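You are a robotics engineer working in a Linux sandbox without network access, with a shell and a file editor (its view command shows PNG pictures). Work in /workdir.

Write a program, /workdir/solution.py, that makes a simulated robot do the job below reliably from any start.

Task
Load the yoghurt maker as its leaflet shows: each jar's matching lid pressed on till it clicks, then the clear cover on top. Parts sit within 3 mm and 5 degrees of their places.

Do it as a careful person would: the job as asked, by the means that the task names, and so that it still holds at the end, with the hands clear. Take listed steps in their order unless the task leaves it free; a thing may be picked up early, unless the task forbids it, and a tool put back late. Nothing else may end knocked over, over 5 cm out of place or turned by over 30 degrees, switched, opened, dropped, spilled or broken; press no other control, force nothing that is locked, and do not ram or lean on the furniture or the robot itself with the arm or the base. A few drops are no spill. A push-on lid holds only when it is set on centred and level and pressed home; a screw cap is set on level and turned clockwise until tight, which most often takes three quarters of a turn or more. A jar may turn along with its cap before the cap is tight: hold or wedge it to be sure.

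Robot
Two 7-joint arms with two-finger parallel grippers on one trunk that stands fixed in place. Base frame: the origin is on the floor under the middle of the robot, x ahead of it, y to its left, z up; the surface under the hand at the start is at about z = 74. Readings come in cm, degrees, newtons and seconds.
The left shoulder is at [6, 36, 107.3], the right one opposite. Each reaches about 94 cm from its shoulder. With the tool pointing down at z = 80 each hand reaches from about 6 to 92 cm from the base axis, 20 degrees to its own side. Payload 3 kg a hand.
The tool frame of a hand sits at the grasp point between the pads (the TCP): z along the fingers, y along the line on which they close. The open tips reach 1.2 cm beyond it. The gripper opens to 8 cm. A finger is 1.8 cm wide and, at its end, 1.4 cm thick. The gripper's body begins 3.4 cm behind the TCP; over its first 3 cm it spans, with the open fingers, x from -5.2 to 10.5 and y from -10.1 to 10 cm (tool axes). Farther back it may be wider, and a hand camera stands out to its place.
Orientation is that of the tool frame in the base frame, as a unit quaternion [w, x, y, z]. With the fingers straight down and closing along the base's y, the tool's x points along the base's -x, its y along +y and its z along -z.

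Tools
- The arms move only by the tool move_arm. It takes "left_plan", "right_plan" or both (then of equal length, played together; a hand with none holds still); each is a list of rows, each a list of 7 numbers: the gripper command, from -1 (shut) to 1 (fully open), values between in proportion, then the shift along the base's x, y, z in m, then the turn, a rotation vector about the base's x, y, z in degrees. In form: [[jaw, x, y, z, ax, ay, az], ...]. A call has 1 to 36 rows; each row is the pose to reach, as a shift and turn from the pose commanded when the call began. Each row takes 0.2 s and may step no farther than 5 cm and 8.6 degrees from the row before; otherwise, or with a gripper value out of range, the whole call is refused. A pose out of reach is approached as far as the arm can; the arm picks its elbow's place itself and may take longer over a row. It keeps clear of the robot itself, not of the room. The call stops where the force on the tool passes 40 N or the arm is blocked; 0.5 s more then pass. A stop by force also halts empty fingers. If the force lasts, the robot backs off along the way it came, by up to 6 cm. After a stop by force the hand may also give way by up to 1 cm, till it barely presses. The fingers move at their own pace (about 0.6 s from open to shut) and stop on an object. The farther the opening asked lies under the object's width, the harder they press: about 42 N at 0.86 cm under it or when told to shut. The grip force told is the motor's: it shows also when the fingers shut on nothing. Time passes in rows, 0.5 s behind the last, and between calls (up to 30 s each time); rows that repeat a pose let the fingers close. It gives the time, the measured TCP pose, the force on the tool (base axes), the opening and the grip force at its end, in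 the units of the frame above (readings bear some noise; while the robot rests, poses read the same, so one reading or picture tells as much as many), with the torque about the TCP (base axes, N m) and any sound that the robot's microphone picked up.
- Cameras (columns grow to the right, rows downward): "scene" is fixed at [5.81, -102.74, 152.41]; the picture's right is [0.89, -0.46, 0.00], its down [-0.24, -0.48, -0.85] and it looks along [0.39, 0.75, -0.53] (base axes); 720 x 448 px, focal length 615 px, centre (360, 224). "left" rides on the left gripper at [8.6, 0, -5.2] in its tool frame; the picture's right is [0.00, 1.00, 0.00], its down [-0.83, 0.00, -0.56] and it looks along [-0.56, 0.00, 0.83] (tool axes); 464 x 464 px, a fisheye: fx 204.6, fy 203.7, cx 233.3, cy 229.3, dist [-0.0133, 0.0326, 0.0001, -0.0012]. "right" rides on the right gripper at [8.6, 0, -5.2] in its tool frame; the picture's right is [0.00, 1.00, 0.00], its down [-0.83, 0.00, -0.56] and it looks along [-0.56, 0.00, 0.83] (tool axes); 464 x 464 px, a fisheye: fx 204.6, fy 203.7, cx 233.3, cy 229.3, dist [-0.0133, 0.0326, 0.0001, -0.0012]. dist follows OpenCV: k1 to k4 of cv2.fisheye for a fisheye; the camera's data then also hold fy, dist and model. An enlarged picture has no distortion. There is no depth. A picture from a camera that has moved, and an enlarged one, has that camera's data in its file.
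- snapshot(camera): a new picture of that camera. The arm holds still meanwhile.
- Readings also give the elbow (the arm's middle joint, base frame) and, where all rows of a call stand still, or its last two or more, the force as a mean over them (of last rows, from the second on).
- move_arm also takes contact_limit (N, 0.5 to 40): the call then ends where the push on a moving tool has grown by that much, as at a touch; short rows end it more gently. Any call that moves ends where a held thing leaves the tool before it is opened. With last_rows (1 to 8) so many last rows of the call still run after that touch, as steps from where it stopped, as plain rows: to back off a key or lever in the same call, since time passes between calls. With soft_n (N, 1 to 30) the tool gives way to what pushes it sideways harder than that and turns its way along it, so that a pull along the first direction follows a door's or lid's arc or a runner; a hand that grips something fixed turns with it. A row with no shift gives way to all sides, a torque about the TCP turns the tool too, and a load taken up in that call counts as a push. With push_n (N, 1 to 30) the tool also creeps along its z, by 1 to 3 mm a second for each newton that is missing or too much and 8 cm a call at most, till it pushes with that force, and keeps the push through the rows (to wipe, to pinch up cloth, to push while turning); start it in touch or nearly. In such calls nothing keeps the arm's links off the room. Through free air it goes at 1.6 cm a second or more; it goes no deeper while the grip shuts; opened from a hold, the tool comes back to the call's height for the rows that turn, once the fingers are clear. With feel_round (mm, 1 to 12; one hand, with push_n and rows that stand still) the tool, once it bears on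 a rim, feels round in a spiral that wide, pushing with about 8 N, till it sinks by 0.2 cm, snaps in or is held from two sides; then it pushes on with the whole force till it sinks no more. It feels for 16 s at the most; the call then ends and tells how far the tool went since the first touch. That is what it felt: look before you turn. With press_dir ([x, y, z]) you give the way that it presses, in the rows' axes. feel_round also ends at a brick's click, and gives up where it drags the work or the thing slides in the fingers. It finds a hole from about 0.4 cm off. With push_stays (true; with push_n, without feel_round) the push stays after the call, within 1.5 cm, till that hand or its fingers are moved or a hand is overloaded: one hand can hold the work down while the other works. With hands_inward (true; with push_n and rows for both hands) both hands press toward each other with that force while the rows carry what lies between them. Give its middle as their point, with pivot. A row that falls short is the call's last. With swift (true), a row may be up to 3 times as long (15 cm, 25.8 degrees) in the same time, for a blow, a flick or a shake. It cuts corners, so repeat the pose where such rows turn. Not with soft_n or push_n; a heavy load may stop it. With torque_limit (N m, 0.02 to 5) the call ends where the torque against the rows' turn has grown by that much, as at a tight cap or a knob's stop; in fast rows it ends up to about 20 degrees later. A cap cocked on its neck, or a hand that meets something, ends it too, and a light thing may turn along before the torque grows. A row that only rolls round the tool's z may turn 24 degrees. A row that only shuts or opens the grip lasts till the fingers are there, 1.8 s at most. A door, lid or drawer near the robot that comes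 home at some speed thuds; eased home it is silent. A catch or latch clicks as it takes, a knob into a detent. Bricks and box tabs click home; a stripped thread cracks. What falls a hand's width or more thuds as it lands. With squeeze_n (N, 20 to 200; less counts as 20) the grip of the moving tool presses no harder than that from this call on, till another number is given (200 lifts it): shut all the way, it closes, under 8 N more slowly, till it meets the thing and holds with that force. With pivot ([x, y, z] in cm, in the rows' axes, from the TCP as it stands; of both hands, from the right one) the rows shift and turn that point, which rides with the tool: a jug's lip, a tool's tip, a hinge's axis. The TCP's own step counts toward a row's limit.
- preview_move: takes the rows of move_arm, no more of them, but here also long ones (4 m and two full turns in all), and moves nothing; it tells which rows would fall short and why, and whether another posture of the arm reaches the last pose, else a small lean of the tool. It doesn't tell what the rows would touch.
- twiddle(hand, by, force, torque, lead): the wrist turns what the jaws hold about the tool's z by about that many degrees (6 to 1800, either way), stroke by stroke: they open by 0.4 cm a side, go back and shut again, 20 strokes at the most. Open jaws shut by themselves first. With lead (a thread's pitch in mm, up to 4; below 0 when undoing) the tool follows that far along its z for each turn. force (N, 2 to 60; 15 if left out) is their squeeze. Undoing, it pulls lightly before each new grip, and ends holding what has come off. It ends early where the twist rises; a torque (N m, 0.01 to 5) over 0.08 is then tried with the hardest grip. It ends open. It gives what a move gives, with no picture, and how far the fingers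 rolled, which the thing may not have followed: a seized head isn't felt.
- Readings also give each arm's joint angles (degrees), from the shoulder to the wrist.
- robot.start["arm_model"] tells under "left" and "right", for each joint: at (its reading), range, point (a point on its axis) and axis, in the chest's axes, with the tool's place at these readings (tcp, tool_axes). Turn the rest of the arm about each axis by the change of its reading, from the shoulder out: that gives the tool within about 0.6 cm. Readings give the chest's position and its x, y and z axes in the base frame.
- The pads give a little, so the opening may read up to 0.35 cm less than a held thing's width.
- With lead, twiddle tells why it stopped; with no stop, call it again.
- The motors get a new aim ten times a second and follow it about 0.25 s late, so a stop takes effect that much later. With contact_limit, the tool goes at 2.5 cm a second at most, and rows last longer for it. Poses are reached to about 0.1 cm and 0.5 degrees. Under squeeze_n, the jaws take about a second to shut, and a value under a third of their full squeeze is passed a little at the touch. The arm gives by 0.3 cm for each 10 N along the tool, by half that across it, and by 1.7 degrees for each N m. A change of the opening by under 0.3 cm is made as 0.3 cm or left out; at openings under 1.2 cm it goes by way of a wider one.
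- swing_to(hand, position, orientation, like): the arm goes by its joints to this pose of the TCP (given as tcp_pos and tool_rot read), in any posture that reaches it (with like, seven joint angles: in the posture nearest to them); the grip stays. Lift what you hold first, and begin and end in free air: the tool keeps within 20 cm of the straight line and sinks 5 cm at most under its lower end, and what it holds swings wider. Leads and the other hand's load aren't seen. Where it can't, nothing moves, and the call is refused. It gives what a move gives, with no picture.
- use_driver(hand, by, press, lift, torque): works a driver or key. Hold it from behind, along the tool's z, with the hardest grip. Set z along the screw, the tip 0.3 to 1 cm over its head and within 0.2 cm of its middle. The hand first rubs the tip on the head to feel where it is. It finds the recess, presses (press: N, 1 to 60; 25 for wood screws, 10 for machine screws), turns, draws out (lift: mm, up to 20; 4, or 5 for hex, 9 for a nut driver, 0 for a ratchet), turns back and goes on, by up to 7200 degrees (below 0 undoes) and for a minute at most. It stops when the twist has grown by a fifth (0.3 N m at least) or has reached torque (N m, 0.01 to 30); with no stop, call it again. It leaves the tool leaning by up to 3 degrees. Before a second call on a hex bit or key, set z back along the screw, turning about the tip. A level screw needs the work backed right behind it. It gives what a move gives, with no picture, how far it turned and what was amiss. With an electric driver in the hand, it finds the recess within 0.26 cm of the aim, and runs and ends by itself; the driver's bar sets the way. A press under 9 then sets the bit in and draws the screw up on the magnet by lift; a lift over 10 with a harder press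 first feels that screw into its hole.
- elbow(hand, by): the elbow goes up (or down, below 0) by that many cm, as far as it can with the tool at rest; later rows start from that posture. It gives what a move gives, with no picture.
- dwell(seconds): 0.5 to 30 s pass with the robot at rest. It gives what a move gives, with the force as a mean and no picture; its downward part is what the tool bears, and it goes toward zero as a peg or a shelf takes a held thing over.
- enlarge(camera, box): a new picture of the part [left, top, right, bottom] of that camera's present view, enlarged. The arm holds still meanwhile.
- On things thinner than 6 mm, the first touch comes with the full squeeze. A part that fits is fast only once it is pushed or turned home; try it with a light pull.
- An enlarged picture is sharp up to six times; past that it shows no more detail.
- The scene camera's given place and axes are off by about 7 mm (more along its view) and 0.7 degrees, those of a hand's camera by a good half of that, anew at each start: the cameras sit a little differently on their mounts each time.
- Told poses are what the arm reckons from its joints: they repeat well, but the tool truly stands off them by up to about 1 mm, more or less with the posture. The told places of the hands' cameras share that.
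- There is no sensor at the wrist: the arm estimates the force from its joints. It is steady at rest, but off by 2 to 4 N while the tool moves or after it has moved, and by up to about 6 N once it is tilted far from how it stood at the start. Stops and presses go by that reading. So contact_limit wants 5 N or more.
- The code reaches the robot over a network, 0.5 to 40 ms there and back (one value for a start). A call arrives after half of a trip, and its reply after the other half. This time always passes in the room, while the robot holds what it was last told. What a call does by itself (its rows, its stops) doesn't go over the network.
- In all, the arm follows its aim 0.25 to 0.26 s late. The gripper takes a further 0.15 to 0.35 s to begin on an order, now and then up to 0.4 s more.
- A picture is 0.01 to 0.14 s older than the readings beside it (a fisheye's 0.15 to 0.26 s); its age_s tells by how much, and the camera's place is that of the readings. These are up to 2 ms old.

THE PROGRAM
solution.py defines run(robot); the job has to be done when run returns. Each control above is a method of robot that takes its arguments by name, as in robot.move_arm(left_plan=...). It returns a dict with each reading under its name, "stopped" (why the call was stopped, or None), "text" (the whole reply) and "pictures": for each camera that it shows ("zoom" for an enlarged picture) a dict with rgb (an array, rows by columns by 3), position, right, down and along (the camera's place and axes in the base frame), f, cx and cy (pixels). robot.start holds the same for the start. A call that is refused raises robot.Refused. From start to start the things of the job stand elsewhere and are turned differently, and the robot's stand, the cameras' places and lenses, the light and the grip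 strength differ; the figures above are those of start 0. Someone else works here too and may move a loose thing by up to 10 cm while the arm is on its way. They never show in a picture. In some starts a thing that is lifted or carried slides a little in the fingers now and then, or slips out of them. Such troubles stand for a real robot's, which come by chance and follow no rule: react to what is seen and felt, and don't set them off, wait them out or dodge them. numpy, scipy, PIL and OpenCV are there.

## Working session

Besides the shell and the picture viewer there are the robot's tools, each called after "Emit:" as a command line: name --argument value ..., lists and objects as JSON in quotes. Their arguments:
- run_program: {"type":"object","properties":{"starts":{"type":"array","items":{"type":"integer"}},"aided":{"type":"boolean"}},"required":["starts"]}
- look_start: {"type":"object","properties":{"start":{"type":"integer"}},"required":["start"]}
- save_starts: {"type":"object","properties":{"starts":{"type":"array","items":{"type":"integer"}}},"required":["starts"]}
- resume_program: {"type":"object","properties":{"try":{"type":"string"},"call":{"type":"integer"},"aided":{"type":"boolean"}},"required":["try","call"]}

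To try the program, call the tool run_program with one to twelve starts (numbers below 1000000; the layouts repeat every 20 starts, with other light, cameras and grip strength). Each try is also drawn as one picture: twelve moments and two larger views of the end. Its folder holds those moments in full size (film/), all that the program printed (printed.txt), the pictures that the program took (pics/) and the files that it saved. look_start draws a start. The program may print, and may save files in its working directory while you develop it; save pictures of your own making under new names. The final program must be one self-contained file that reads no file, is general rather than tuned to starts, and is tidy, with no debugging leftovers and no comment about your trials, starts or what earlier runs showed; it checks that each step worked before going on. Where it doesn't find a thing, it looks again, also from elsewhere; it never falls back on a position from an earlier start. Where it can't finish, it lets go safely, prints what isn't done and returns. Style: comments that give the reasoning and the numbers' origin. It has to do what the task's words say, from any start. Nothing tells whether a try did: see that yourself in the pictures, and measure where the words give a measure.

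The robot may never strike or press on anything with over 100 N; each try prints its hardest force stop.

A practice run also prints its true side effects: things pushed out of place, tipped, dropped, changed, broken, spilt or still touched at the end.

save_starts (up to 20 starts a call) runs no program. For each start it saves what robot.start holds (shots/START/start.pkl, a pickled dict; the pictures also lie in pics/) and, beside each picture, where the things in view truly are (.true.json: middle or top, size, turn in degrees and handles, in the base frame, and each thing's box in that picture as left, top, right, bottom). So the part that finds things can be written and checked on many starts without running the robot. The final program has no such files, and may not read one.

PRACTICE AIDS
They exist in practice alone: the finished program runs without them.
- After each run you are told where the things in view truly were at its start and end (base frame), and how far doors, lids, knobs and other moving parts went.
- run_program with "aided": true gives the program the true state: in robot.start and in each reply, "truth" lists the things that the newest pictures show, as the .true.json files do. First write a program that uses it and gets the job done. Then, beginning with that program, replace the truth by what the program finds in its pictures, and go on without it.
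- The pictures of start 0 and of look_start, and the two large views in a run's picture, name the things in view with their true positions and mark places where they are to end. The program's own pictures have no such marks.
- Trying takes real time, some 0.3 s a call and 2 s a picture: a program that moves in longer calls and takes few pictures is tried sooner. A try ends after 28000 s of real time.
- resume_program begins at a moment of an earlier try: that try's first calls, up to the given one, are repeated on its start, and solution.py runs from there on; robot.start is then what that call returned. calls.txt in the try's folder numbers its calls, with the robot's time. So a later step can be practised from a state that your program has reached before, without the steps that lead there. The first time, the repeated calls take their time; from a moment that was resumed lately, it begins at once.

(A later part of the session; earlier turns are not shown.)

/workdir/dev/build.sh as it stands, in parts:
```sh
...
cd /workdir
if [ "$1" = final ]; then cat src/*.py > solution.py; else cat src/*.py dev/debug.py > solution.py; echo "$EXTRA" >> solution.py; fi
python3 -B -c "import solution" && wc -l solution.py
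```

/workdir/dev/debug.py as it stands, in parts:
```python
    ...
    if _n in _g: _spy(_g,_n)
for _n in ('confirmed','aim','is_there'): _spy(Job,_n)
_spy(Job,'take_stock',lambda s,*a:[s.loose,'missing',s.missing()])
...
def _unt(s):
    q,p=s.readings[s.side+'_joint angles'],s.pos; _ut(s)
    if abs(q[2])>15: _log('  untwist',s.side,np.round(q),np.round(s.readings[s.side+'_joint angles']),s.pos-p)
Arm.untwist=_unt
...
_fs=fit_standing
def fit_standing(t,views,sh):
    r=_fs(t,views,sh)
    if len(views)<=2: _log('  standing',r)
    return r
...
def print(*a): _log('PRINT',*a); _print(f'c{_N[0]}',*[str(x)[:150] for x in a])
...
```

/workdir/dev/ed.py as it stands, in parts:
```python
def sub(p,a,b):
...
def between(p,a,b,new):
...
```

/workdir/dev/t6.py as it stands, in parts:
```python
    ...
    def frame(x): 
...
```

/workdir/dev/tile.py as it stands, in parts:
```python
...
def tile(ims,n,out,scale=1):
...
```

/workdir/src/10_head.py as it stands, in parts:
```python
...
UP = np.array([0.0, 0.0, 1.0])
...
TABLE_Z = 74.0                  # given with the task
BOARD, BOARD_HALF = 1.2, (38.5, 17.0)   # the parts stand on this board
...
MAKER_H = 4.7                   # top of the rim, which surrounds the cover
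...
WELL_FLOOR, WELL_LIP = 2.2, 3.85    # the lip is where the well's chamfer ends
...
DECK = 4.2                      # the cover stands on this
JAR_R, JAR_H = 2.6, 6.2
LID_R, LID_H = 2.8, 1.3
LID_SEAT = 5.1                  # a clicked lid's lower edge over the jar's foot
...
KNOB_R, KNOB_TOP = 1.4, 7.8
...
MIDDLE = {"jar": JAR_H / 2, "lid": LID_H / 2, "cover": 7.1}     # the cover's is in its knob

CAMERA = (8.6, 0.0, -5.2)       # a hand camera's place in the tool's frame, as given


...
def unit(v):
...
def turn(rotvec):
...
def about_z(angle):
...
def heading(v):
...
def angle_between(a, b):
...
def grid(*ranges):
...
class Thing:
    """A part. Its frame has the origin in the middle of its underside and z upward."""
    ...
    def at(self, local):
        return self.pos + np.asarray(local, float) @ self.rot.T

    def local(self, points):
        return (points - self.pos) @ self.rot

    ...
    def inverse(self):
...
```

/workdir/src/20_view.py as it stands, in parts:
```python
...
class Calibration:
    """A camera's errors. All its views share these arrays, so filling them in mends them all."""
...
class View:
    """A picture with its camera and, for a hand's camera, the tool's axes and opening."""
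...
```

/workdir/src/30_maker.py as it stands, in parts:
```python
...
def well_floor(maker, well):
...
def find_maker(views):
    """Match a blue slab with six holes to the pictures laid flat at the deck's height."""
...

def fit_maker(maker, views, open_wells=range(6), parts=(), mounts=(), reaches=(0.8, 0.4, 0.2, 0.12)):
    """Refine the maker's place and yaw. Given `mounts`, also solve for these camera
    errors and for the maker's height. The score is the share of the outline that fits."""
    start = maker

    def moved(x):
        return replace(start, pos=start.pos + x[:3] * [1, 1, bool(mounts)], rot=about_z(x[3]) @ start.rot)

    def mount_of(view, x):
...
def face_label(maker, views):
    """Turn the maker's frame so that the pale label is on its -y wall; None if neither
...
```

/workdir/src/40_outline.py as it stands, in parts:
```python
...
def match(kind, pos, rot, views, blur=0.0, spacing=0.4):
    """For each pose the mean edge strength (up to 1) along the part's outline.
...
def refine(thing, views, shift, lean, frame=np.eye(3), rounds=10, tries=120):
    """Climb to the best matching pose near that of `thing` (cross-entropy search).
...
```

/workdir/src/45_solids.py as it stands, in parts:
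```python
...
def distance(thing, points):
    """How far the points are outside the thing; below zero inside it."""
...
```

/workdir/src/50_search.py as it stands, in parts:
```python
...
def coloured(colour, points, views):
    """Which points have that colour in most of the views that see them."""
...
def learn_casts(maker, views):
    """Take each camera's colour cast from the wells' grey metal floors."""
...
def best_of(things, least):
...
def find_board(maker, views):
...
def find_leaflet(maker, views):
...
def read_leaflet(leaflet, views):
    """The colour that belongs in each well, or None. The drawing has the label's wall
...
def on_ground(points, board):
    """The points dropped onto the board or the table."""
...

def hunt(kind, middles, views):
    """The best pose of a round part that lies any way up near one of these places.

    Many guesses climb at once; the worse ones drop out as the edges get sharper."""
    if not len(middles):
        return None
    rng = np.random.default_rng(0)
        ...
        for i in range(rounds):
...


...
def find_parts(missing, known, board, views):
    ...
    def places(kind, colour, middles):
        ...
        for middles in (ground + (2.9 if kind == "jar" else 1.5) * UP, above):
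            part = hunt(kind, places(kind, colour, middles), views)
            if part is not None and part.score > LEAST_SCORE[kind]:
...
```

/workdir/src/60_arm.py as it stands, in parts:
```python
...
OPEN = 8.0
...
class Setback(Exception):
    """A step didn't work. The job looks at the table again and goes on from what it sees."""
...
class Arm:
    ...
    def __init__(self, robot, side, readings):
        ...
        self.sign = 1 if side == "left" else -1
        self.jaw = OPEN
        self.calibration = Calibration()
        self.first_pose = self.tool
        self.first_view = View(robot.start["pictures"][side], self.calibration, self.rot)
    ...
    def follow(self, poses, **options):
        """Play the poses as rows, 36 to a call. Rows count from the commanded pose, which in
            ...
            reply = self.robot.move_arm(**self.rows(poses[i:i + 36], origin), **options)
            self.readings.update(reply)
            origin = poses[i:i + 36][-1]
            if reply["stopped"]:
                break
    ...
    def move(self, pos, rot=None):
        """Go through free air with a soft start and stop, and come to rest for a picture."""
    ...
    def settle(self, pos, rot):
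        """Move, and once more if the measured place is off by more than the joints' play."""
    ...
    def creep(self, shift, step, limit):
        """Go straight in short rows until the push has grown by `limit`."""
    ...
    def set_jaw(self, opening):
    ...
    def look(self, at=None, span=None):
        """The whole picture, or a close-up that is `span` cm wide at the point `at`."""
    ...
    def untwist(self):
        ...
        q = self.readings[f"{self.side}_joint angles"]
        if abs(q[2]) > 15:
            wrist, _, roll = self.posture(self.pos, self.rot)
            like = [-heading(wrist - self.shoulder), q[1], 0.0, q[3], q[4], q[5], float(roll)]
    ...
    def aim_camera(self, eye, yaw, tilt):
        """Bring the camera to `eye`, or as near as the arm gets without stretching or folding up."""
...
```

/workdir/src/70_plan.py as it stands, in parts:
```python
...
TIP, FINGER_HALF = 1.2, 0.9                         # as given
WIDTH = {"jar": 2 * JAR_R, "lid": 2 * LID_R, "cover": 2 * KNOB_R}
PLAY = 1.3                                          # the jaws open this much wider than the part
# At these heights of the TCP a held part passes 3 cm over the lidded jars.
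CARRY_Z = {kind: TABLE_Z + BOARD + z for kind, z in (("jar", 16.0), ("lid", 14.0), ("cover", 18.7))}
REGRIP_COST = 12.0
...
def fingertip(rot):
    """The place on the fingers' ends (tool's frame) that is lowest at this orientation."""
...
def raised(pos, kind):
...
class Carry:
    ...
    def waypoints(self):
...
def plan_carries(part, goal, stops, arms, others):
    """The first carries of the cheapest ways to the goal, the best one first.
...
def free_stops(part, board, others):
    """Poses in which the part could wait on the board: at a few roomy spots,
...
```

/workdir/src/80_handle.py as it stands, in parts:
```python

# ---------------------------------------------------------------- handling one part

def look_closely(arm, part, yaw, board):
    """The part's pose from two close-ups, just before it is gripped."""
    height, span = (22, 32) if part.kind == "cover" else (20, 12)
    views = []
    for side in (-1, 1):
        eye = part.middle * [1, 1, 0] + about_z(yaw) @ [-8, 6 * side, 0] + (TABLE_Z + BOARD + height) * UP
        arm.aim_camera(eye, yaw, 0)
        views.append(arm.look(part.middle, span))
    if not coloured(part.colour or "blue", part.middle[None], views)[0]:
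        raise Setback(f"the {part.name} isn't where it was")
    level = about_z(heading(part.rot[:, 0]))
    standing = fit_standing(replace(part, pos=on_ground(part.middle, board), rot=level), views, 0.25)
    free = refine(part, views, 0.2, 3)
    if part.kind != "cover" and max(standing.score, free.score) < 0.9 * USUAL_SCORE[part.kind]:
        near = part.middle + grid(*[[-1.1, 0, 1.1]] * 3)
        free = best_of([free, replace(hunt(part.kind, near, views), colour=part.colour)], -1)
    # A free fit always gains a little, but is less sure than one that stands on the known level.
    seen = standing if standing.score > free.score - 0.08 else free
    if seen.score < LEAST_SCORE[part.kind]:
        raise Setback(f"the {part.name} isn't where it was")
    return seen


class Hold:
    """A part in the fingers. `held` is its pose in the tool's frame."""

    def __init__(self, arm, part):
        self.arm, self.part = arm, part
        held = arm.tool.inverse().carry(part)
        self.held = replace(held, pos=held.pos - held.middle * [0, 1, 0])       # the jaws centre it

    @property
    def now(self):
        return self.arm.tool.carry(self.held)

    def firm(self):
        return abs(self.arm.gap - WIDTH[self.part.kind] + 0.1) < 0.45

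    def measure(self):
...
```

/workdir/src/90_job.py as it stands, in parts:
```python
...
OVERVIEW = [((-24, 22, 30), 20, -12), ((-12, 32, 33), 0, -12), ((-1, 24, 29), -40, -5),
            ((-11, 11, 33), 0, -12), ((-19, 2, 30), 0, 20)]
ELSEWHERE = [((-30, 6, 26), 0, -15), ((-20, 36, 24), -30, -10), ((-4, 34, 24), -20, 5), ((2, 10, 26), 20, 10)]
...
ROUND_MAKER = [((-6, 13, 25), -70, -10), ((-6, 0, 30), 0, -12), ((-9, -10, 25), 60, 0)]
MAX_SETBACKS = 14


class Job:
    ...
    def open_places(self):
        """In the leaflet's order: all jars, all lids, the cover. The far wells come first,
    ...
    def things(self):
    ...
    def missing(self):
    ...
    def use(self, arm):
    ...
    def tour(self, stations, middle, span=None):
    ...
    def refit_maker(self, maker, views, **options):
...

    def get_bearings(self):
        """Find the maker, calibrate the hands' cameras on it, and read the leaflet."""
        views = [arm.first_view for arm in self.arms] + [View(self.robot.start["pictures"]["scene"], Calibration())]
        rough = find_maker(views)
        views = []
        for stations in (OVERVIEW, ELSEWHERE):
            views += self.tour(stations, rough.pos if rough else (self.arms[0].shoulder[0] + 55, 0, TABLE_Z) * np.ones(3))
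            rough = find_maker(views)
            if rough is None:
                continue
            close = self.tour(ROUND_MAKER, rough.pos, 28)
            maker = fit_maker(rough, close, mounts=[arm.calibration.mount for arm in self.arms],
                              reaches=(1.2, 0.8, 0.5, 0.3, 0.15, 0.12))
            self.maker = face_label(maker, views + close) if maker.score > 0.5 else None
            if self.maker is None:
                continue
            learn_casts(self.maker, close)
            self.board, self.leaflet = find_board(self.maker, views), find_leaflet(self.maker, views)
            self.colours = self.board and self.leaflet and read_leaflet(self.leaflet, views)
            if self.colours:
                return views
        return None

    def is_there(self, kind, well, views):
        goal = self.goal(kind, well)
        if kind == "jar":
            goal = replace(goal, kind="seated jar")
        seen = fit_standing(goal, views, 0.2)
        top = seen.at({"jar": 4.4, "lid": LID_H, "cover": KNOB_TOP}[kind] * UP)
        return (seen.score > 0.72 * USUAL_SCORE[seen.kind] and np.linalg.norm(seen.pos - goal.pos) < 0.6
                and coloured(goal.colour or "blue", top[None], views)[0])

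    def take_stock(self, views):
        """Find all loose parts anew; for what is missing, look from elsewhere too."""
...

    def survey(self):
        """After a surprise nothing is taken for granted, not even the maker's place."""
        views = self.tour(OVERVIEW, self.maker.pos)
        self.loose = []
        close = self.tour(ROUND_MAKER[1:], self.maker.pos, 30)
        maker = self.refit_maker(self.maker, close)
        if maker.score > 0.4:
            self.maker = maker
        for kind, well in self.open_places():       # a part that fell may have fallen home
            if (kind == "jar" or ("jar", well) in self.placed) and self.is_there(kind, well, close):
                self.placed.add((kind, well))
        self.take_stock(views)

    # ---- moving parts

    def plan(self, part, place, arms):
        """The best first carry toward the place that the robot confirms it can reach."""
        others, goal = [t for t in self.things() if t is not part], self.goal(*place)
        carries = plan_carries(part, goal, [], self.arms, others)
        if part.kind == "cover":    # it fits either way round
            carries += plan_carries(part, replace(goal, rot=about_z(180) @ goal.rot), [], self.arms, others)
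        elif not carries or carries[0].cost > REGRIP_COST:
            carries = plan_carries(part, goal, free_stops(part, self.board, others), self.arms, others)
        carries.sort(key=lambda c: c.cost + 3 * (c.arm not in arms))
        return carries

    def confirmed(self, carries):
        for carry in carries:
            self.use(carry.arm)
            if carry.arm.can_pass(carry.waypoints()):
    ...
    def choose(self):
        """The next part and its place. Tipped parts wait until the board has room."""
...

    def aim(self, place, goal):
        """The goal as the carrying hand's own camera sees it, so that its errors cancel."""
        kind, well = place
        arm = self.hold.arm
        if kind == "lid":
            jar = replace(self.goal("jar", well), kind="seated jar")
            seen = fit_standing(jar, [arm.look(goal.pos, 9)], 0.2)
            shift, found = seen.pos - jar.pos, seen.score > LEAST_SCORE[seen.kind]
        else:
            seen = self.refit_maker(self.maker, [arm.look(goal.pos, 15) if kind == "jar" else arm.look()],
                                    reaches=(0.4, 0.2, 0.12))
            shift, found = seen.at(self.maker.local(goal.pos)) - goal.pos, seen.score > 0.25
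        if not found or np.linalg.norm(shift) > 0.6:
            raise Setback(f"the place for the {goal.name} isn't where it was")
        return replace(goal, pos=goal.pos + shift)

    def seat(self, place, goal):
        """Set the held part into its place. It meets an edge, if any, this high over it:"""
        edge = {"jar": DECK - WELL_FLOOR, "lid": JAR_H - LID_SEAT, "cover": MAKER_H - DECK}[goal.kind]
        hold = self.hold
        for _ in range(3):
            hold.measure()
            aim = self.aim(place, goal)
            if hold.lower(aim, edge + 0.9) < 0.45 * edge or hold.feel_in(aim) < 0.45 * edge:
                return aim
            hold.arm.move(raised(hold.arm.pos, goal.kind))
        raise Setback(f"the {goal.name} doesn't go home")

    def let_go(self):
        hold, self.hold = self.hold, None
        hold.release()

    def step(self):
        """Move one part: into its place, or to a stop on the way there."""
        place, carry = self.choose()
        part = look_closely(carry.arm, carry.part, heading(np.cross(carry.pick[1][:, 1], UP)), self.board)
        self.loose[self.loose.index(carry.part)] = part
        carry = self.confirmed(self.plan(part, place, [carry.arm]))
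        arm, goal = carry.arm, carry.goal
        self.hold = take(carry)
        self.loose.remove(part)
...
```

```bash
cd /workdir && python3 - <<'E'
import sys; sys.path.insert(0,'dev')
from ed import *
p='src/50_search.py'
between(p,"def hunt(","def fit_standing",'''def hunt(kind, middles, views, board):
    """The best pose of a round part that lies any way up near one of these places.

    Many guesses climb at once; the worse ones drop out as the edges get sharper."""
    def rate(middles, rots, blur, spacing):
        upright = np.abs(rots[:, 2, 2]).clip(0, 1)
        lowest = middles[:, 2] - MIDDLE[kind] * upright - WIDTH[kind] / 2 * np.sqrt(1 - upright ** 2)
        sunk = np.maximum(on_ground(middles, board)[:, 2] - lowest - 0.4, 0)    # no part lies in the board
        return match(kind, middles - MIDDLE[kind] * rots[..., 2], rots, views, blur, spacing) - 0.1 * sunk

    if not len(middles):
        return None
    rng = np.random.default_rng(0)
    ways = np.array([about_z(a) @ turn([0, lean, 0]) for lean, step in ((0, 360), (40, 60), (85, 30), (150, 120))
                     for a in range(0, 360, step)])
    middles, rots = np.repeat(middles, len(ways), 0), np.tile(ways, (len(middles), 1, 1))
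    score = rate(middles, rots, 0.45, 1.4)
    for keep, step, rounds in ((600, 0.4, 8), (200, 0.25, 14), (60, 0.15, 24), (16, 0.06, 30)):
        best = np.argsort(-score)[:keep]
        middles, rots, score = middles[best], rots[best], np.full(len(best), -1.0)
        if keep == 60:      # the parts look much the same upside down
            middles, score = np.tile(middles, (2, 1)), np.tile(score, 2)
            rots = np.vstack([rots, rots @ turn([180, 0, 0])])
        for i in range(rounds):
            jitter = step * (i > 0) * rng.standard_normal((2, len(score), 3))
            new, turned = middles + jitter[0], turn(25 * jitter[1]) @ rots
            trial = rate(new, turned, 0.7 * step, 0.8)
            better = trial > score
            middles[better], rots[better], score[better] = new[better], turned[better], trial[better]
    middle, rot = middles[score.argmax()], rots[score.argmax()]
    if kind == "lid" and rot[2, 2] < 0:
        rot = rot @ turn([180, 0, 0])
    return refine(Thing(kind, middle - MIDDLE[kind] * rot[:, 2], rot), views, 0.1, 2, tries=64)


# In whole pictures: what a part scores as a rule, and the least that is taken for it.
USUAL_SCORE = {"jar": 0.62, "lid": 0.8}
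LEAST_SCORE = {"jar": 0.36, "lid": 0.5}
# In close-ups the true pose scores 0.5 to 0.75, and a place without the part 0.27 at most.
SEEN, SURE = 0.36, 0.56


''')
sub(p,"part = hunt(kind, places(kind, colour, middles), views)","part = hunt(kind, places(kind, colour, middles), views, board)")
sub('src/70_plan.py','WIDTH = {"jar": 2 * JAR_R, "lid": 2 * LID_R, "cover": 2 * KNOB_R}\n','')
sub('src/10_head.py','\nCAMERA = (','WIDTH = {"jar": 2 * JAR_R, "lid": 2 * LID_R, "cover": 2 * KNOB_R}\n\nCAMERA = (')
sub('src/10_head.py','@ self.rot\n\n\n    def carry','@ self.rot\n\n    def carry')

p='src/60_arm.py'
sub(p,"        self.jaw = OPEN\n","        self.jaw = OPEN\n        self.clicks = 0             # heard during this arm's moves\n")
sub(p,"""            self.readings.update(reply)
""","""            self.readings.update(reply)
            self.clicks += any(sound in reply["text"].partition("heard")[2] for sound in ("snap", "click"))
""")
sub(p,"        if abs(q[2]) > 15:\n","        if abs(q[2]) > 15 and abs(q[1]) > 8:    # with the upper arm upright it does no harm\n")

p='src/80_handle.py'
open(p,'w').write('''

# ---------------------------------------------------------------- handling one part

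TOUCH = 8.0         # twice the force reading's error while the arm moves
SEATING = 12.0      # enough to slide a part down a chamfer


def look_closely(arm, part, yaw, board):
    """The part's pose from two close-ups, just before it is gripped."""
    height, span = (22, 32) if part.kind == "cover" else (20, 18)
    views = []
    for side in (-1, 1):
        eye = part.middle * [1, 1, 0] + about_z(yaw) @ [-8, 6 * side, 0] + (TABLE_Z + BOARD + height) * UP
        arm.aim_camera(eye, yaw, 0)
        views.append(arm.look(part.middle, span))
    if not coloured(part.colour or "blue", part.middle[None], views)[0]:
        raise Setback(f"the {part.name} isn't where it was")
    level = about_z(heading(part.rot[:, 0]))
    standing = fit_standing(replace(part, pos=on_ground(part.middle, board), rot=level), views, 0.25)
    free = refine(part, views, 0.2, 3)
    if part.kind != "cover" and (standing.score < SURE or part.lean > 5):
        near = part.middle + grid(*[[-1.1, 0, 1.1]] * 3)
        free = best_of([free, replace(hunt(part.kind, near, views, board), colour=part.colour)], -1)
    # A free fit always gains a little, but is less sure than one that stands on the known level.
    seen = standing if standing.score > free.score - 0.08 else free
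    if seen.score < SEEN:
        raise Setback(f"the {part.name} isn't where it was")
    return seen


def glance(arm, part):
    """A picture of the part from where the hand is; the cover fills a whole one."""
    return [arm.look() if part.kind == "cover" else arm.look(part.middle, 13)]


class Hold:
    """A part in the fingers. `held` is its pose in the tool's frame."""

    def __init__(self, arm, part):
        self.arm, self.part, self.taken_at = arm, part, arm.tool
        held = arm.tool.inverse().carry(part)
        self.held = replace(held, pos=held.pos - held.middle * [0, 1, 0])       # the jaws centre it

    @property
    def now(self):
        return self.arm.tool.carry(self.held)

    def firm(self):
        return abs(self.arm.gap - WIDTH[self.part.kind] + 0.1) < 0.45           # the pads give a little

    def check(self):
        if not self.firm():
            raise Setback(f"the {self.part.name} isn't in the fingers")

    def measure(self):
        """See how the part sits in the fingers; it may have slid or swivelled between the pads."""
        self.check()
        guess, tool, fits = self.now, self.arm.tool, []
        views = [self.arm.look(guess.middle, 10)] + ([self.arm.look()] if guess.kind == "cover" else [])
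        for doubt in (0.1, 0.3, 0.8):
            fits.append(refine(guess, views, [doubt, 0.12, doubt], [1.5, 15 * doubt, 1.5], tool.rot, rounds=14))
            if fits[-1].score > SURE:
                break
        seen = best_of(fits, SEEN)
        if seen is None:
            raise Setback(f"it doesn't show how the {self.part.name} sits in the fingers")
        self.held = tool.inverse().carry(seen)

    def tool_for(self, goal):
        """The tool's pose that brings the part to the goal, turning as little as it can."""
        axis, rot = self.now.axis, self.arm.rot
        if self.part.kind == "cover":
            rot = goal.rot @ self.held.rot.T
        elif angle_between(axis, goal.axis) > 1.5:      # less is within the fit's scatter
            rot = turn(unit(np.cross(axis, goal.axis)) * angle_between(axis, goal.axis)) @ rot
        return goal.pos - rot @ self.held.pos, rot

    def lower(self, goal, above):
        """Let the part down from `above` its goal until it touches."""
        pos, rot = self.tool_for(goal)
        self.arm.move(raised(pos, self.part.kind), rot)
        self.arm.settle(pos + above * UP, rot)
        if not self.arm.creep(-(above + 1.5) * UP, 0.15, SEATING)["stopped"]:
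            raise Setback(f"nothing bears the {self.part.name} where it should")
        self.check()

    def feel_in(self):
        """Search in a small spiral under a light push, for a part that has stopped on an edge."""
        self.arm.follow([(self.arm.pos, self.arm.rot)] * 2, push_n=9, feel_round=3, press_dir=[0, 0, -1])
        self.check()

    def is_down(self, goal, margin):
        """Whether the part is as low as its goal. If it seems not, it may only have slid down the pads."""
        if self.now.pos[2] > goal.pos[2] + margin:
            self.measure()
        return self.now.pos[2] <= goal.pos[2] + margin

    def put_back(self):
        pos = self.taken_at.pos
        with suppress(Setback):
            self.arm.move(raised(self.arm.pos, self.part.kind))
            self.arm.move(raised(pos, self.part.kind), self.taken_at.rot)
        if self.firm():
            self.arm.creep((pos[2] - self.arm.pos[2] - 1.5) * UP, 0.3, TOUCH)

    def release(self):
        self.arm.set_jaw(WIDTH[self.part.kind] + PLAY)
        self.arm.move(raised(self.arm.pos, self.part.kind))


def take(carry):
    """Come down round the part and grip it."""
    arm, part, (pos, rot) = carry.arm, carry.part, carry.pick
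    arm.jaw = WIDTH[part.kind] + PLAY
    arm.move(raised(pos, part.kind), rot)
    above = {"jar": 5.0, "lid": 2.5, "cover": 3.0}[part.kind]       # the fingertips are still over the part
    arm.settle(pos + above * UP, rot)
    # Someone else works here too, so make sure of the part before the fingers pass beside it.
    seen = fit_standing(part, glance(arm, part), 0.15)
    if seen.score < SEEN or np.linalg.norm(seen.pos - part.pos) > 0.45:
        raise Setback(f"the {part.name} isn't where it was")
    arm.creep(pos - arm.pos, 0.35, TOUCH)
    if arm.pos[2] > pos[2] + 0.4:
        raise Setback(f"the hand met something on its way down to the {part.name}")
    arm.set_jaw(0)
    return Hold(arm, part)


def press(arm, lid):
    """Press the lid's middle with the shut fingertips. Returns whether it clicked."""
    pos, clicks = lid.at(LID_H * UP) - arm.rot @ fingertip(arm.rot), arm.clicks
    arm.set_jaw(0)
    for force in (28, 38):      # a click takes up to about 25 N
        arm.move(pos + 0.6 * UP)
        arm.creep(-3.0 * UP, 0.1, force)
        if arm.clicks > clicks:
            return True
    return False
''')

p='src/90_job.py'
between(p,"    def get_bearings(self):","    def take_stock",'''    def get_bearings(self):
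        """Find the maker, calibrate the hands' cameras on it, read the leaflet and find the parts."""
        first = [arm.first_view for arm in self.arms] + [View(self.robot.start["pictures"]["scene"], Calibration())]
        rough, views = find_maker(first), []
        ahead = np.array([self.arms[0].shoulder[0] + 55, 0, TABLE_Z])       # the middle of the arms' reach
        for stations in (OVERVIEW, ELSEWHERE):
            views += self.tour(stations, rough.pos if rough else ahead)
            rough = find_maker(views)
            if rough is None:
                continue
            close = self.tour(ROUND_MAKER, rough.pos, 28)
            maker = fit_maker(rough, close, mounts=[arm.calibration.mount for arm in self.arms], reaches=FROM_AFAR)
            self.maker = face_label(maker, views + close) if maker.score > 0.5 else None
            if self.maker is None:
                continue
            learn_casts(self.maker, close)
            self.board, self.leaflet = find_board(self.maker, views), find_leaflet(self.maker, views)
            self.colours = self.board and self.leaflet and read_leaflet(self.leaflet, views)
            if self.colours:
                self.take_stock(views)
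                return
        raise Setback("the yoghurt maker, its board or its leaflet isn't found")

    def in_place(self, place, views):
        """The part as it is seen in its place, or None."""
        goal = self.goal(*place)
        seen = fit_standing(replace(goal, kind="seated jar") if goal.kind == "jar" else goal, views, 0.2)
        top = seen.at({"jar": YOGHURT_H, "lid": LID_H, "cover": KNOB_TOP}[goal.kind] * UP)
        if seen.score > SEEN and np.linalg.norm(seen.pos - goal.pos) < 0.6:
            return seen if coloured(goal.colour or "blue", top[None], views)[0] else None
        return None

''')
between(p,"    def survey(self):","    # ---- moving parts",'''    def survey(self):
        """After a surprise nothing is taken for granted, not even the maker's place."""
        views, rough, self.loose = self.tour(OVERVIEW, self.maker.pos), self.maker, []
        for _ in range(2):
            close = self.tour(ROUND_MAKER[1:], rough.pos, 30)
            maker = self.refit_maker(rough, close, reaches=FROM_AFAR)
            if maker.score > 0.4:
                break
            rough = find_maker(views) or rough
            if rough.rot[:, 0] @ self.maker.rot[:, 0] < 0:
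                rough = replace(rough, rot=about_z(180) @ rough.rot)
        else:
            raise Setback("the yoghurt maker isn't found")
        self.maker, before = maker, self.placed
        # A part that fell may have fallen home.
        self.placed = {(kind, well) for kind in ("jar", "lid") for well in range(6)
                       if well in self.clicked or self.in_place((kind, well), close)}
        self.placed |= {("jar", well) for _, well in self.placed}
        self.take_stock(views)
        for kind, well in before - self.placed:     # a jar that shows nowhere is hidden by what lies on it
            if kind == "jar" and (kind, self.colours[well]) in self.missing():
                self.placed.add((kind, well))

''')
between(p,"    def plan(self","    def confirmed",'''    def plan(self, part, place, arms):
        """The first carries toward the place, the best one first; `arms` are preferred."""
        others, goal = [t for t in self.things() if t is not part], self.goal(*place)
        if any(distance(t, goal.middle) < JAR_R for t in self.loose if t is not part):
            return []
        carries = plan_carries(part, goal, [], self.arms, others)
        if part.kind == "cover":    # it fits either way round
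            carries += plan_carries(part, replace(goal, rot=about_z(180) @ goal.rot), [], self.arms, others)
        elif not carries or carries[0].cost > REGRIP_COST:
            carries = plan_carries(part, goal, free_stops(part, self.board, others), self.arms, others)
        return sorted(carries, key=lambda c: c.cost + 3 * (c.arm not in arms))

''')
sub(p,"    def confirmed(self, carries):\n",'    def confirmed(self, carries):\n        """The first of the carries that the robot itself says it can make."""\n')
between(p,"    def aim(self","",'''    def aim(self, place, goal):
        """The goal as the carrying hand's own camera sees it, so that its errors cancel."""
        kind, well = place
        arm = self.hold.arm
        if kind == "lid":
            seen = self.in_place(("jar", well), [arm.look(goal.pos, 11)])
            shift = seen and seen.pos - well_floor(self.maker, well)
        else:
            views = [arm.look(goal.pos, 15) if kind == "jar" else arm.look()]
            seen = best_of([self.refit_maker(self.maker, views, reaches=NEARBY)], 0.25)
            shift = seen and seen.at(self.maker.local(goal.pos)) - goal.pos
        if not seen or np.linalg.norm(shift) > 0.6:
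            raise Setback(f"the place for the {goal.name} isn't where it was")
        self.maker = replace(self.maker, pos=self.maker.pos + shift)
        return replace(goal, pos=goal.pos + shift)

    def seat(self, place, goal):
        """Set the held part into its place. It meets an edge, if any, this high over it:"""
        edge = {"jar": DECK - WELL_FLOOR, "lid": JAR_H - LID_SEAT, "cover": MAKER_H - DECK}[goal.kind]
        hold = self.hold
        for attempt in range(3):
            hold.measure()
            goal = self.aim(place, goal)
            hold.lower(goal, edge + 0.9)
            if attempt and not hold.is_down(goal, 0.4 * edge):      # not at first, as it drags the maker
                hold.feel_in()
            if hold.is_down(goal, 0.4 * edge):
                return
            hold.arm.move(raised(hold.arm.pos, goal.kind))
        raise Setback(f"the {goal.name} doesn't go home")

    def let_go(self):
        hold, self.hold = self.hold, None
        hold.release()

    def bring(self):
        """Move one part: into its place, or to a stop on the way there."""
        place, carry = self.choose()
        part = look_closely(carry.arm, carry.part, heading(np.cross(carry.pick[1][:, 1], UP)), self.board)
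        self.loose[self.loose.index(carry.part)] = part
        carry = self.confirmed(self.plan(part, place, [carry.arm]))
        arm, goal, clicks = carry.arm, carry.goal, carry.arm.clicks
        self.hold = take(carry)
        self.hold.check()
        self.loose.remove(part)
        for pose in carry.waypoints()[2:4]:
            arm.move(*pose)
        if np.linalg.norm(goal.pos - self.goal(*place).pos) > 1:
            self.hold.measure()
            self.hold.lower(goal, 1.5)
            self.let_go()
            self.loose.append(goal)
            return
        try:
            self.seat(place, goal)
        finally:
            if goal.kind == "lid" and arm.clicks > clicks:      # an easy lid clicks as it is set on
                self.clicked.add(place[1])
        self.let_go()
        if not self.in_place(place, glance(arm, goal)):
            raise Setback(f"the {goal.name} isn't seen in its place")
        self.placed.add(place)

    def press_home(self, well):
        """Press a lid till it clicks. One that won't is loose again, to be set on anew."""
        place, lid = ("lid", well), self.goal("lid", well)
        self.placed.remove(place)
        nearest = min(self.arms, key=lambda arm: np.linalg.norm(arm.pos - lid.pos))
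        carry = self.confirmed(self.plan(lid, place, [nearest]))
        carry.arm.move(*carry.waypoints()[0])
        lid = self.in_place(place, glance(carry.arm, lid))
        if not lid:
            raise Setback(f"the {carry.part.name} isn't seen in its place")
        if press(carry.arm, lid):
            self.placed.add(place)
            self.clicked.add(well)
        else:
            self.loose.append(lid)
        carry.arm.move(*carry.waypoints()[0])

    def make_safe(self):
        """Put back what is still held, and lift both hands clear."""
        if self.hold is not None:
            if self.hold.firm():
                self.hold.put_back()
            self.let_go()
        for arm in self.arms:
            if arm.pos[2] < CARRY_Z["cover"] - 0.5:
                arm.move(raised(arm.pos, "cover"))

    def work(self):
        surprised, most, patience = False, 0, PATIENCE
        while ("cover", 0) not in self.placed and patience:
            unclicked = [well for kind, well in self.placed if kind == "lid" and well not in self.clicked]
            try:
                if surprised or not self.colours:
                    self.make_safe()
                    self.survey() if self.colours else self.get_bearings()
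                    surprised = False
                elif unclicked:
                    self.press_home(unclicked[0])
                else:
                    self.bring()
            except (Setback, self.robot.Refused) as why:
                print(f"Looking again: {why}")
                surprised = True
            patience = PATIENCE if len(self.placed) > most else patience - 1
            most = max(most, len(self.placed))

    def report(self):
        if not self.colours:
            return "Nothing is done: the yoghurt maker, its board or its leaflet wasn't found."
        undone = [f"the {self.goal(*place).name} isn't in its place" for place in self.open_places()]
        undone += [f"a {self.colours[well]} lid hasn't clicked" for kind, well in self.placed
                   if kind == "lid" and well not in self.clicked]
        return "Not done: " + "; ".join(undone) if undone else "Done: six jars, six clicked lids and the cover."


def run(robot):
    job = Job(robot)
    job.work()
    with suppress(Setback, robot.Refused):
        job.make_safe()
        job.use(None)
    print(job.report())
''')
sub(p,"MAX_SETBACKS = 14\n","PATIENCE = 13       # so many steps in a row may pass without one more part in its place\n")
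sub('src/30_maker.py',"def fit_maker(maker, views, open_wells=range(6), parts=(), mounts=(), reaches=(0.8, 0.4, 0.2, 0.12)):",
"# How far an edge is sought in each round of a fit.\nNEARBY = (0.4, 0.2, 0.12)\nFROM_AFAR = (1.2, 0.8, 0.5, 0.3, 0.15, 0.12)\n\n\ndef fit_maker(maker, views, open_wells=range(6), parts=(), mounts=(), reaches=NEARBY):")
sub('src/10_head.py',"JAR_R, JAR_H = 2.6, 6.2","JAR_R, JAR_H, YOGHURT_H = 2.6, 6.2, 4.4")
p='dev/debug.py'
sub(p,"('confirmed','aim','is_there')","('confirmed','aim')")
sub(p,"if abs(q[2])>15: _log","if abs(q[2])>15 and abs(q[1])>8: _log")
E
EXTRA="PATIENCE=7" dev/build.sh
```

```text
1529 solution.py
```

Emit:
run_program --starts '[14,3,4]' --aided true

```text
start 14: the program ran to its end; ended at 641 s after 413 calls; force stops 0; side effects: none; picture: runs/014_start14/film.png
truly, at the start (base frame, cm): yoghurt maker middle [63.6, 8.7, 77.5], turned -86.0 degrees; white yoghurt jar middle [56.7, 40.8, 78.3], turned 20.0 degrees; white yoghurt jar middle [70.8, 29.1, 78.3], turned -115.0 degrees; pink yoghurt jar middle [45.9, 42.1, 78.3], turned -2.0 degrees; pink yoghurt jar middle [59.0, 29.8, 78.3], turned -40.0 degrees; green yoghurt jar middle [67.5, 36.5, 78.3], turned -86.0 degrees; green yoghurt jar middle [40.2, 27.0, 78.3], turned -180.0 degrees; clear cover middle [65.2, -17.4, 79.1], turned -86.0 degrees; white jar lid middle [42.3, -7.1, 75.8], turned -10.0 degrees; white jar lid middle [42.8, 19.2, 75.8], turned 142.0 degrees; pink jar lid middle [51.4, -12.7, 75.8], turned -47.0 degrees; pink jar lid middle [41.0, 8.8, 75.8], turned -81.0 degrees; green jar lid middle [46.1, -29.0, 75.8], turned -49.0 degrees; green jar lid middle [47.5, 1.7, 75.8], turned -86.0 degrees; long wooden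 board middle [56.6, 8.3, 74.6], turned -86.0 degrees; red napkin middle [85.1, -21.5, 76.5], its own corners [[89.2, -12.0, 74.2], [82.6, -18.8, 74.1], [84.6, -32.9, 74.1], [90.2, -17.2, 74.1]], 17% lying open
truly, at the end (base frame, cm): yoghurt maker middle [63.7, 8.8, 77.5], turned -86.0 degrees; white yoghurt jar middle [67.0, 16.5, 80.5], turned -32.0 degrees; white yoghurt jar middle [59.4, 16.0, 80.5], turned -175.0 degrees; pink yoghurt jar middle [59.9, 8.6, 80.5], turned -51.0 degrees; pink yoghurt jar middle [67.5, 9.1, 80.5], turned -71.0 degrees; green yoghurt jar middle [67.9, 1.6, 80.5], turned -96.0 degrees; green yoghurt jar middle [60.4, 1.0, 80.5], turned -171.0 degrees; clear cover middle [63.6, 8.7, 83.1], turned -86.0 degrees; white jar lid middle [67.0, 16.5, 83.2], turned 0.0 degrees; white jar lid middle [59.4, 16.0, 83.2], turned 123.0 degrees; pink jar lid middle [59.9, 8.6, 83.2], turned -17.0 degrees; pink jar lid middle [67.5, 9.1, 83.2], turned -81.0 degrees; green jar lid middle [60.4, 1.0, 83.2], turned -18.0 degrees; green jar lid middle [67.9, 1.6, 83.2], turned -77.0 degrees
c92 Looking again: the white jar isn't where it was
c413 Done: six jars, six clicked lids and the cover.

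start 3: the program ran to its end; ended at 782 s after 429 calls; force stops 0; side effects: none; picture: runs/014_start3/film.png
truly, at the start (base frame, cm): yoghurt maker middle [70.7, -0.1, 77.5], turned 7.0 degrees; white yoghurt jar middle [64.3, 34.1, 78.3], turned 16.0 degrees; white yoghurt jar middle [82.2, 18.4, 77.4], turned 90.0 degrees; pink yoghurt jar middle [54.9, 33.6, 78.3], turned -6.0 degrees; pink yoghurt jar middle [66.4, 15.6, 78.3], turned 164.0 degrees; green yoghurt jar middle [72.3, 30.4, 78.3], turned -85.0 degrees; green yoghurt jar middle [49.0, 3.7, 78.3], turned 38.0 degrees; clear cover middle [71.0, -23.5, 79.1], turned -85.0 degrees; white jar lid middle [53.6, -13.2, 75.8], turned -85.0 degrees; white jar lid middle [45.2, 11.9, 75.8], turned -159.0 degrees; pink jar lid middle [50.2, -23.1, 75.8], turned -145.0 degrees; pink jar lid middle [45.5, 26.1, 75.8], turned 65.0 degrees; green jar lid middle [49.3, -37.0, 75.5], turned -137.0 degrees; green jar lid middle [50.0, -4.4, 75.8], turned -94.0 degrees; long wooden board middle [61.9, 2.0, 74.6], turned -85.0 degrees
truly, at the end (base frame, cm): yoghurt maker middle [70.7, -0.1, 77.5], turned 7.0 degrees; white yoghurt jar middle [63.7, -4.7, 80.5], turned 15.0 degrees; white yoghurt jar middle [59.0, 31.3, 77.8], turned 89.0 degrees; pink yoghurt jar middle [70.2, 3.6, 80.5], turned -46.0 degrees; pink yoghurt jar middle [71.0, -3.8, 80.5], turned 174.0 degrees; green yoghurt jar middle [77.6, 4.5, 80.5], turned -126.0 degrees; green yoghurt jar middle [78.5, -3.0, 80.5], turned 18.0 degrees; clear cover middle [71.0, -23.5, 79.1], turned -85.0 degrees; white jar lid middle [53.6, -13.2, 75.8], turned -85.0 degrees; white jar lid middle [45.2, 11.9, 75.8], turned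 -159.0 degrees; pink jar lid middle [50.2, -23.1, 75.8], turned -145.0 degrees; pink jar lid middle [45.5, 26.1, 75.8], turned 65.0 degrees; green jar lid middle [49.3, -37.0, 75.5], turned -137.0 degrees; green jar lid middle [50.0, -4.4, 75.8], turned -94.0 degrees
c204 Looking again: the left hand falls short of its aim
c287 Looking again: nothing bears the white jar where it should
c367 Looking again: the left hand falls short of its aim
c429 Not done: the white jar isn't in its place; the green lid isn't in its place; the green lid isn't in its place; the pink lid isn't in its place; the p

start 4: the program ran to its end; ended at 541 s after 363 calls; force stops 0; side effects: none; picture: runs/014_start4/film.png
truly, at the start (base frame, cm): yoghurt maker middle [73.8, 12.4, 77.5], turned -82.0 degrees; white yoghurt jar middle [65.1, 48.7, 78.3], turned -166.0 degrees; white yoghurt jar middle [76.1, 29.7, 78.3], turned 103.0 degrees; pink yoghurt jar middle [63.0, 39.1, 78.3], turned 175.0 degrees; pink yoghurt jar middle [68.0, 30.5, 78.3], turned -82.0 degrees; green yoghurt jar middle [77.0, 40.4, 78.3], turned -58.0 degrees; green yoghurt jar middle [59.3, 29.2, 78.3], turned -82.0 degrees; clear cover middle [77.4, -13.6, 79.1], turned -82.0 degrees; white jar lid middle [59.4, -4.3, 75.8], turned -82.0 degrees; white jar lid middle [49.8, 24.8, 75.8], turned 170.0 degrees; pink jar lid middle [54.6, -15.9, 75.8], turned -168.0 degrees; pink jar lid middle [54.4, 12.5, 75.8], turned -163.0 degrees; green jar lid middle [60.1, -26.6, 75.8], turned 46.0 degrees; green jar lid middle [58.3, 4.2, 75.8], turned -82.0 degrees; long wooden board middle [66.8, 11.4, 74.6], turned -82.0 degrees; crank knob middle [87.5, -35.2, 75.7], turned -82.0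 degrees
truly, at the end (base frame, cm): yoghurt maker middle [73.8, 12.4, 77.5], turned -82.0 degrees; white yoghurt jar middle [76.4, 20.4, 80.5], turned 124.0 degrees; white yoghurt jar middle [69.2, 19.3, 80.5], turned 123.0 degrees; pink yoghurt jar middle [70.2, 11.9, 80.5], turned 145.0 degrees; pink yoghurt jar middle [77.6, 12.9, 80.5], turned -113.0 degrees; green yoghurt jar middle [71.2, 4.5, 80.5], turned -87.0 degrees; green yoghurt jar middle [78.6, 5.5, 80.5], turned -102.0 degrees; clear cover middle [74.3, 12.5, 83.5], turned -82.0 degrees; white jar lid middle [69.2, 19.3, 83.2], turned -101.0 degrees; white jar lid middle [76.4, 20.4, 83.2], turned 150.0 degrees; pink jar lid middle [70.2, 11.9, 83.2], turned -149.0 degrees; pink jar lid middle [77.6, 12.9, 83.2], turned -163.0 degrees; green jar lid middle [71.2, 4.5, 83.2], turned 85.0 degrees; green jar lid middle [78.6, 5.5, 83.2], turned -82.0 degrees
c363 Done: six jars, six clicked lids and the cover.
```

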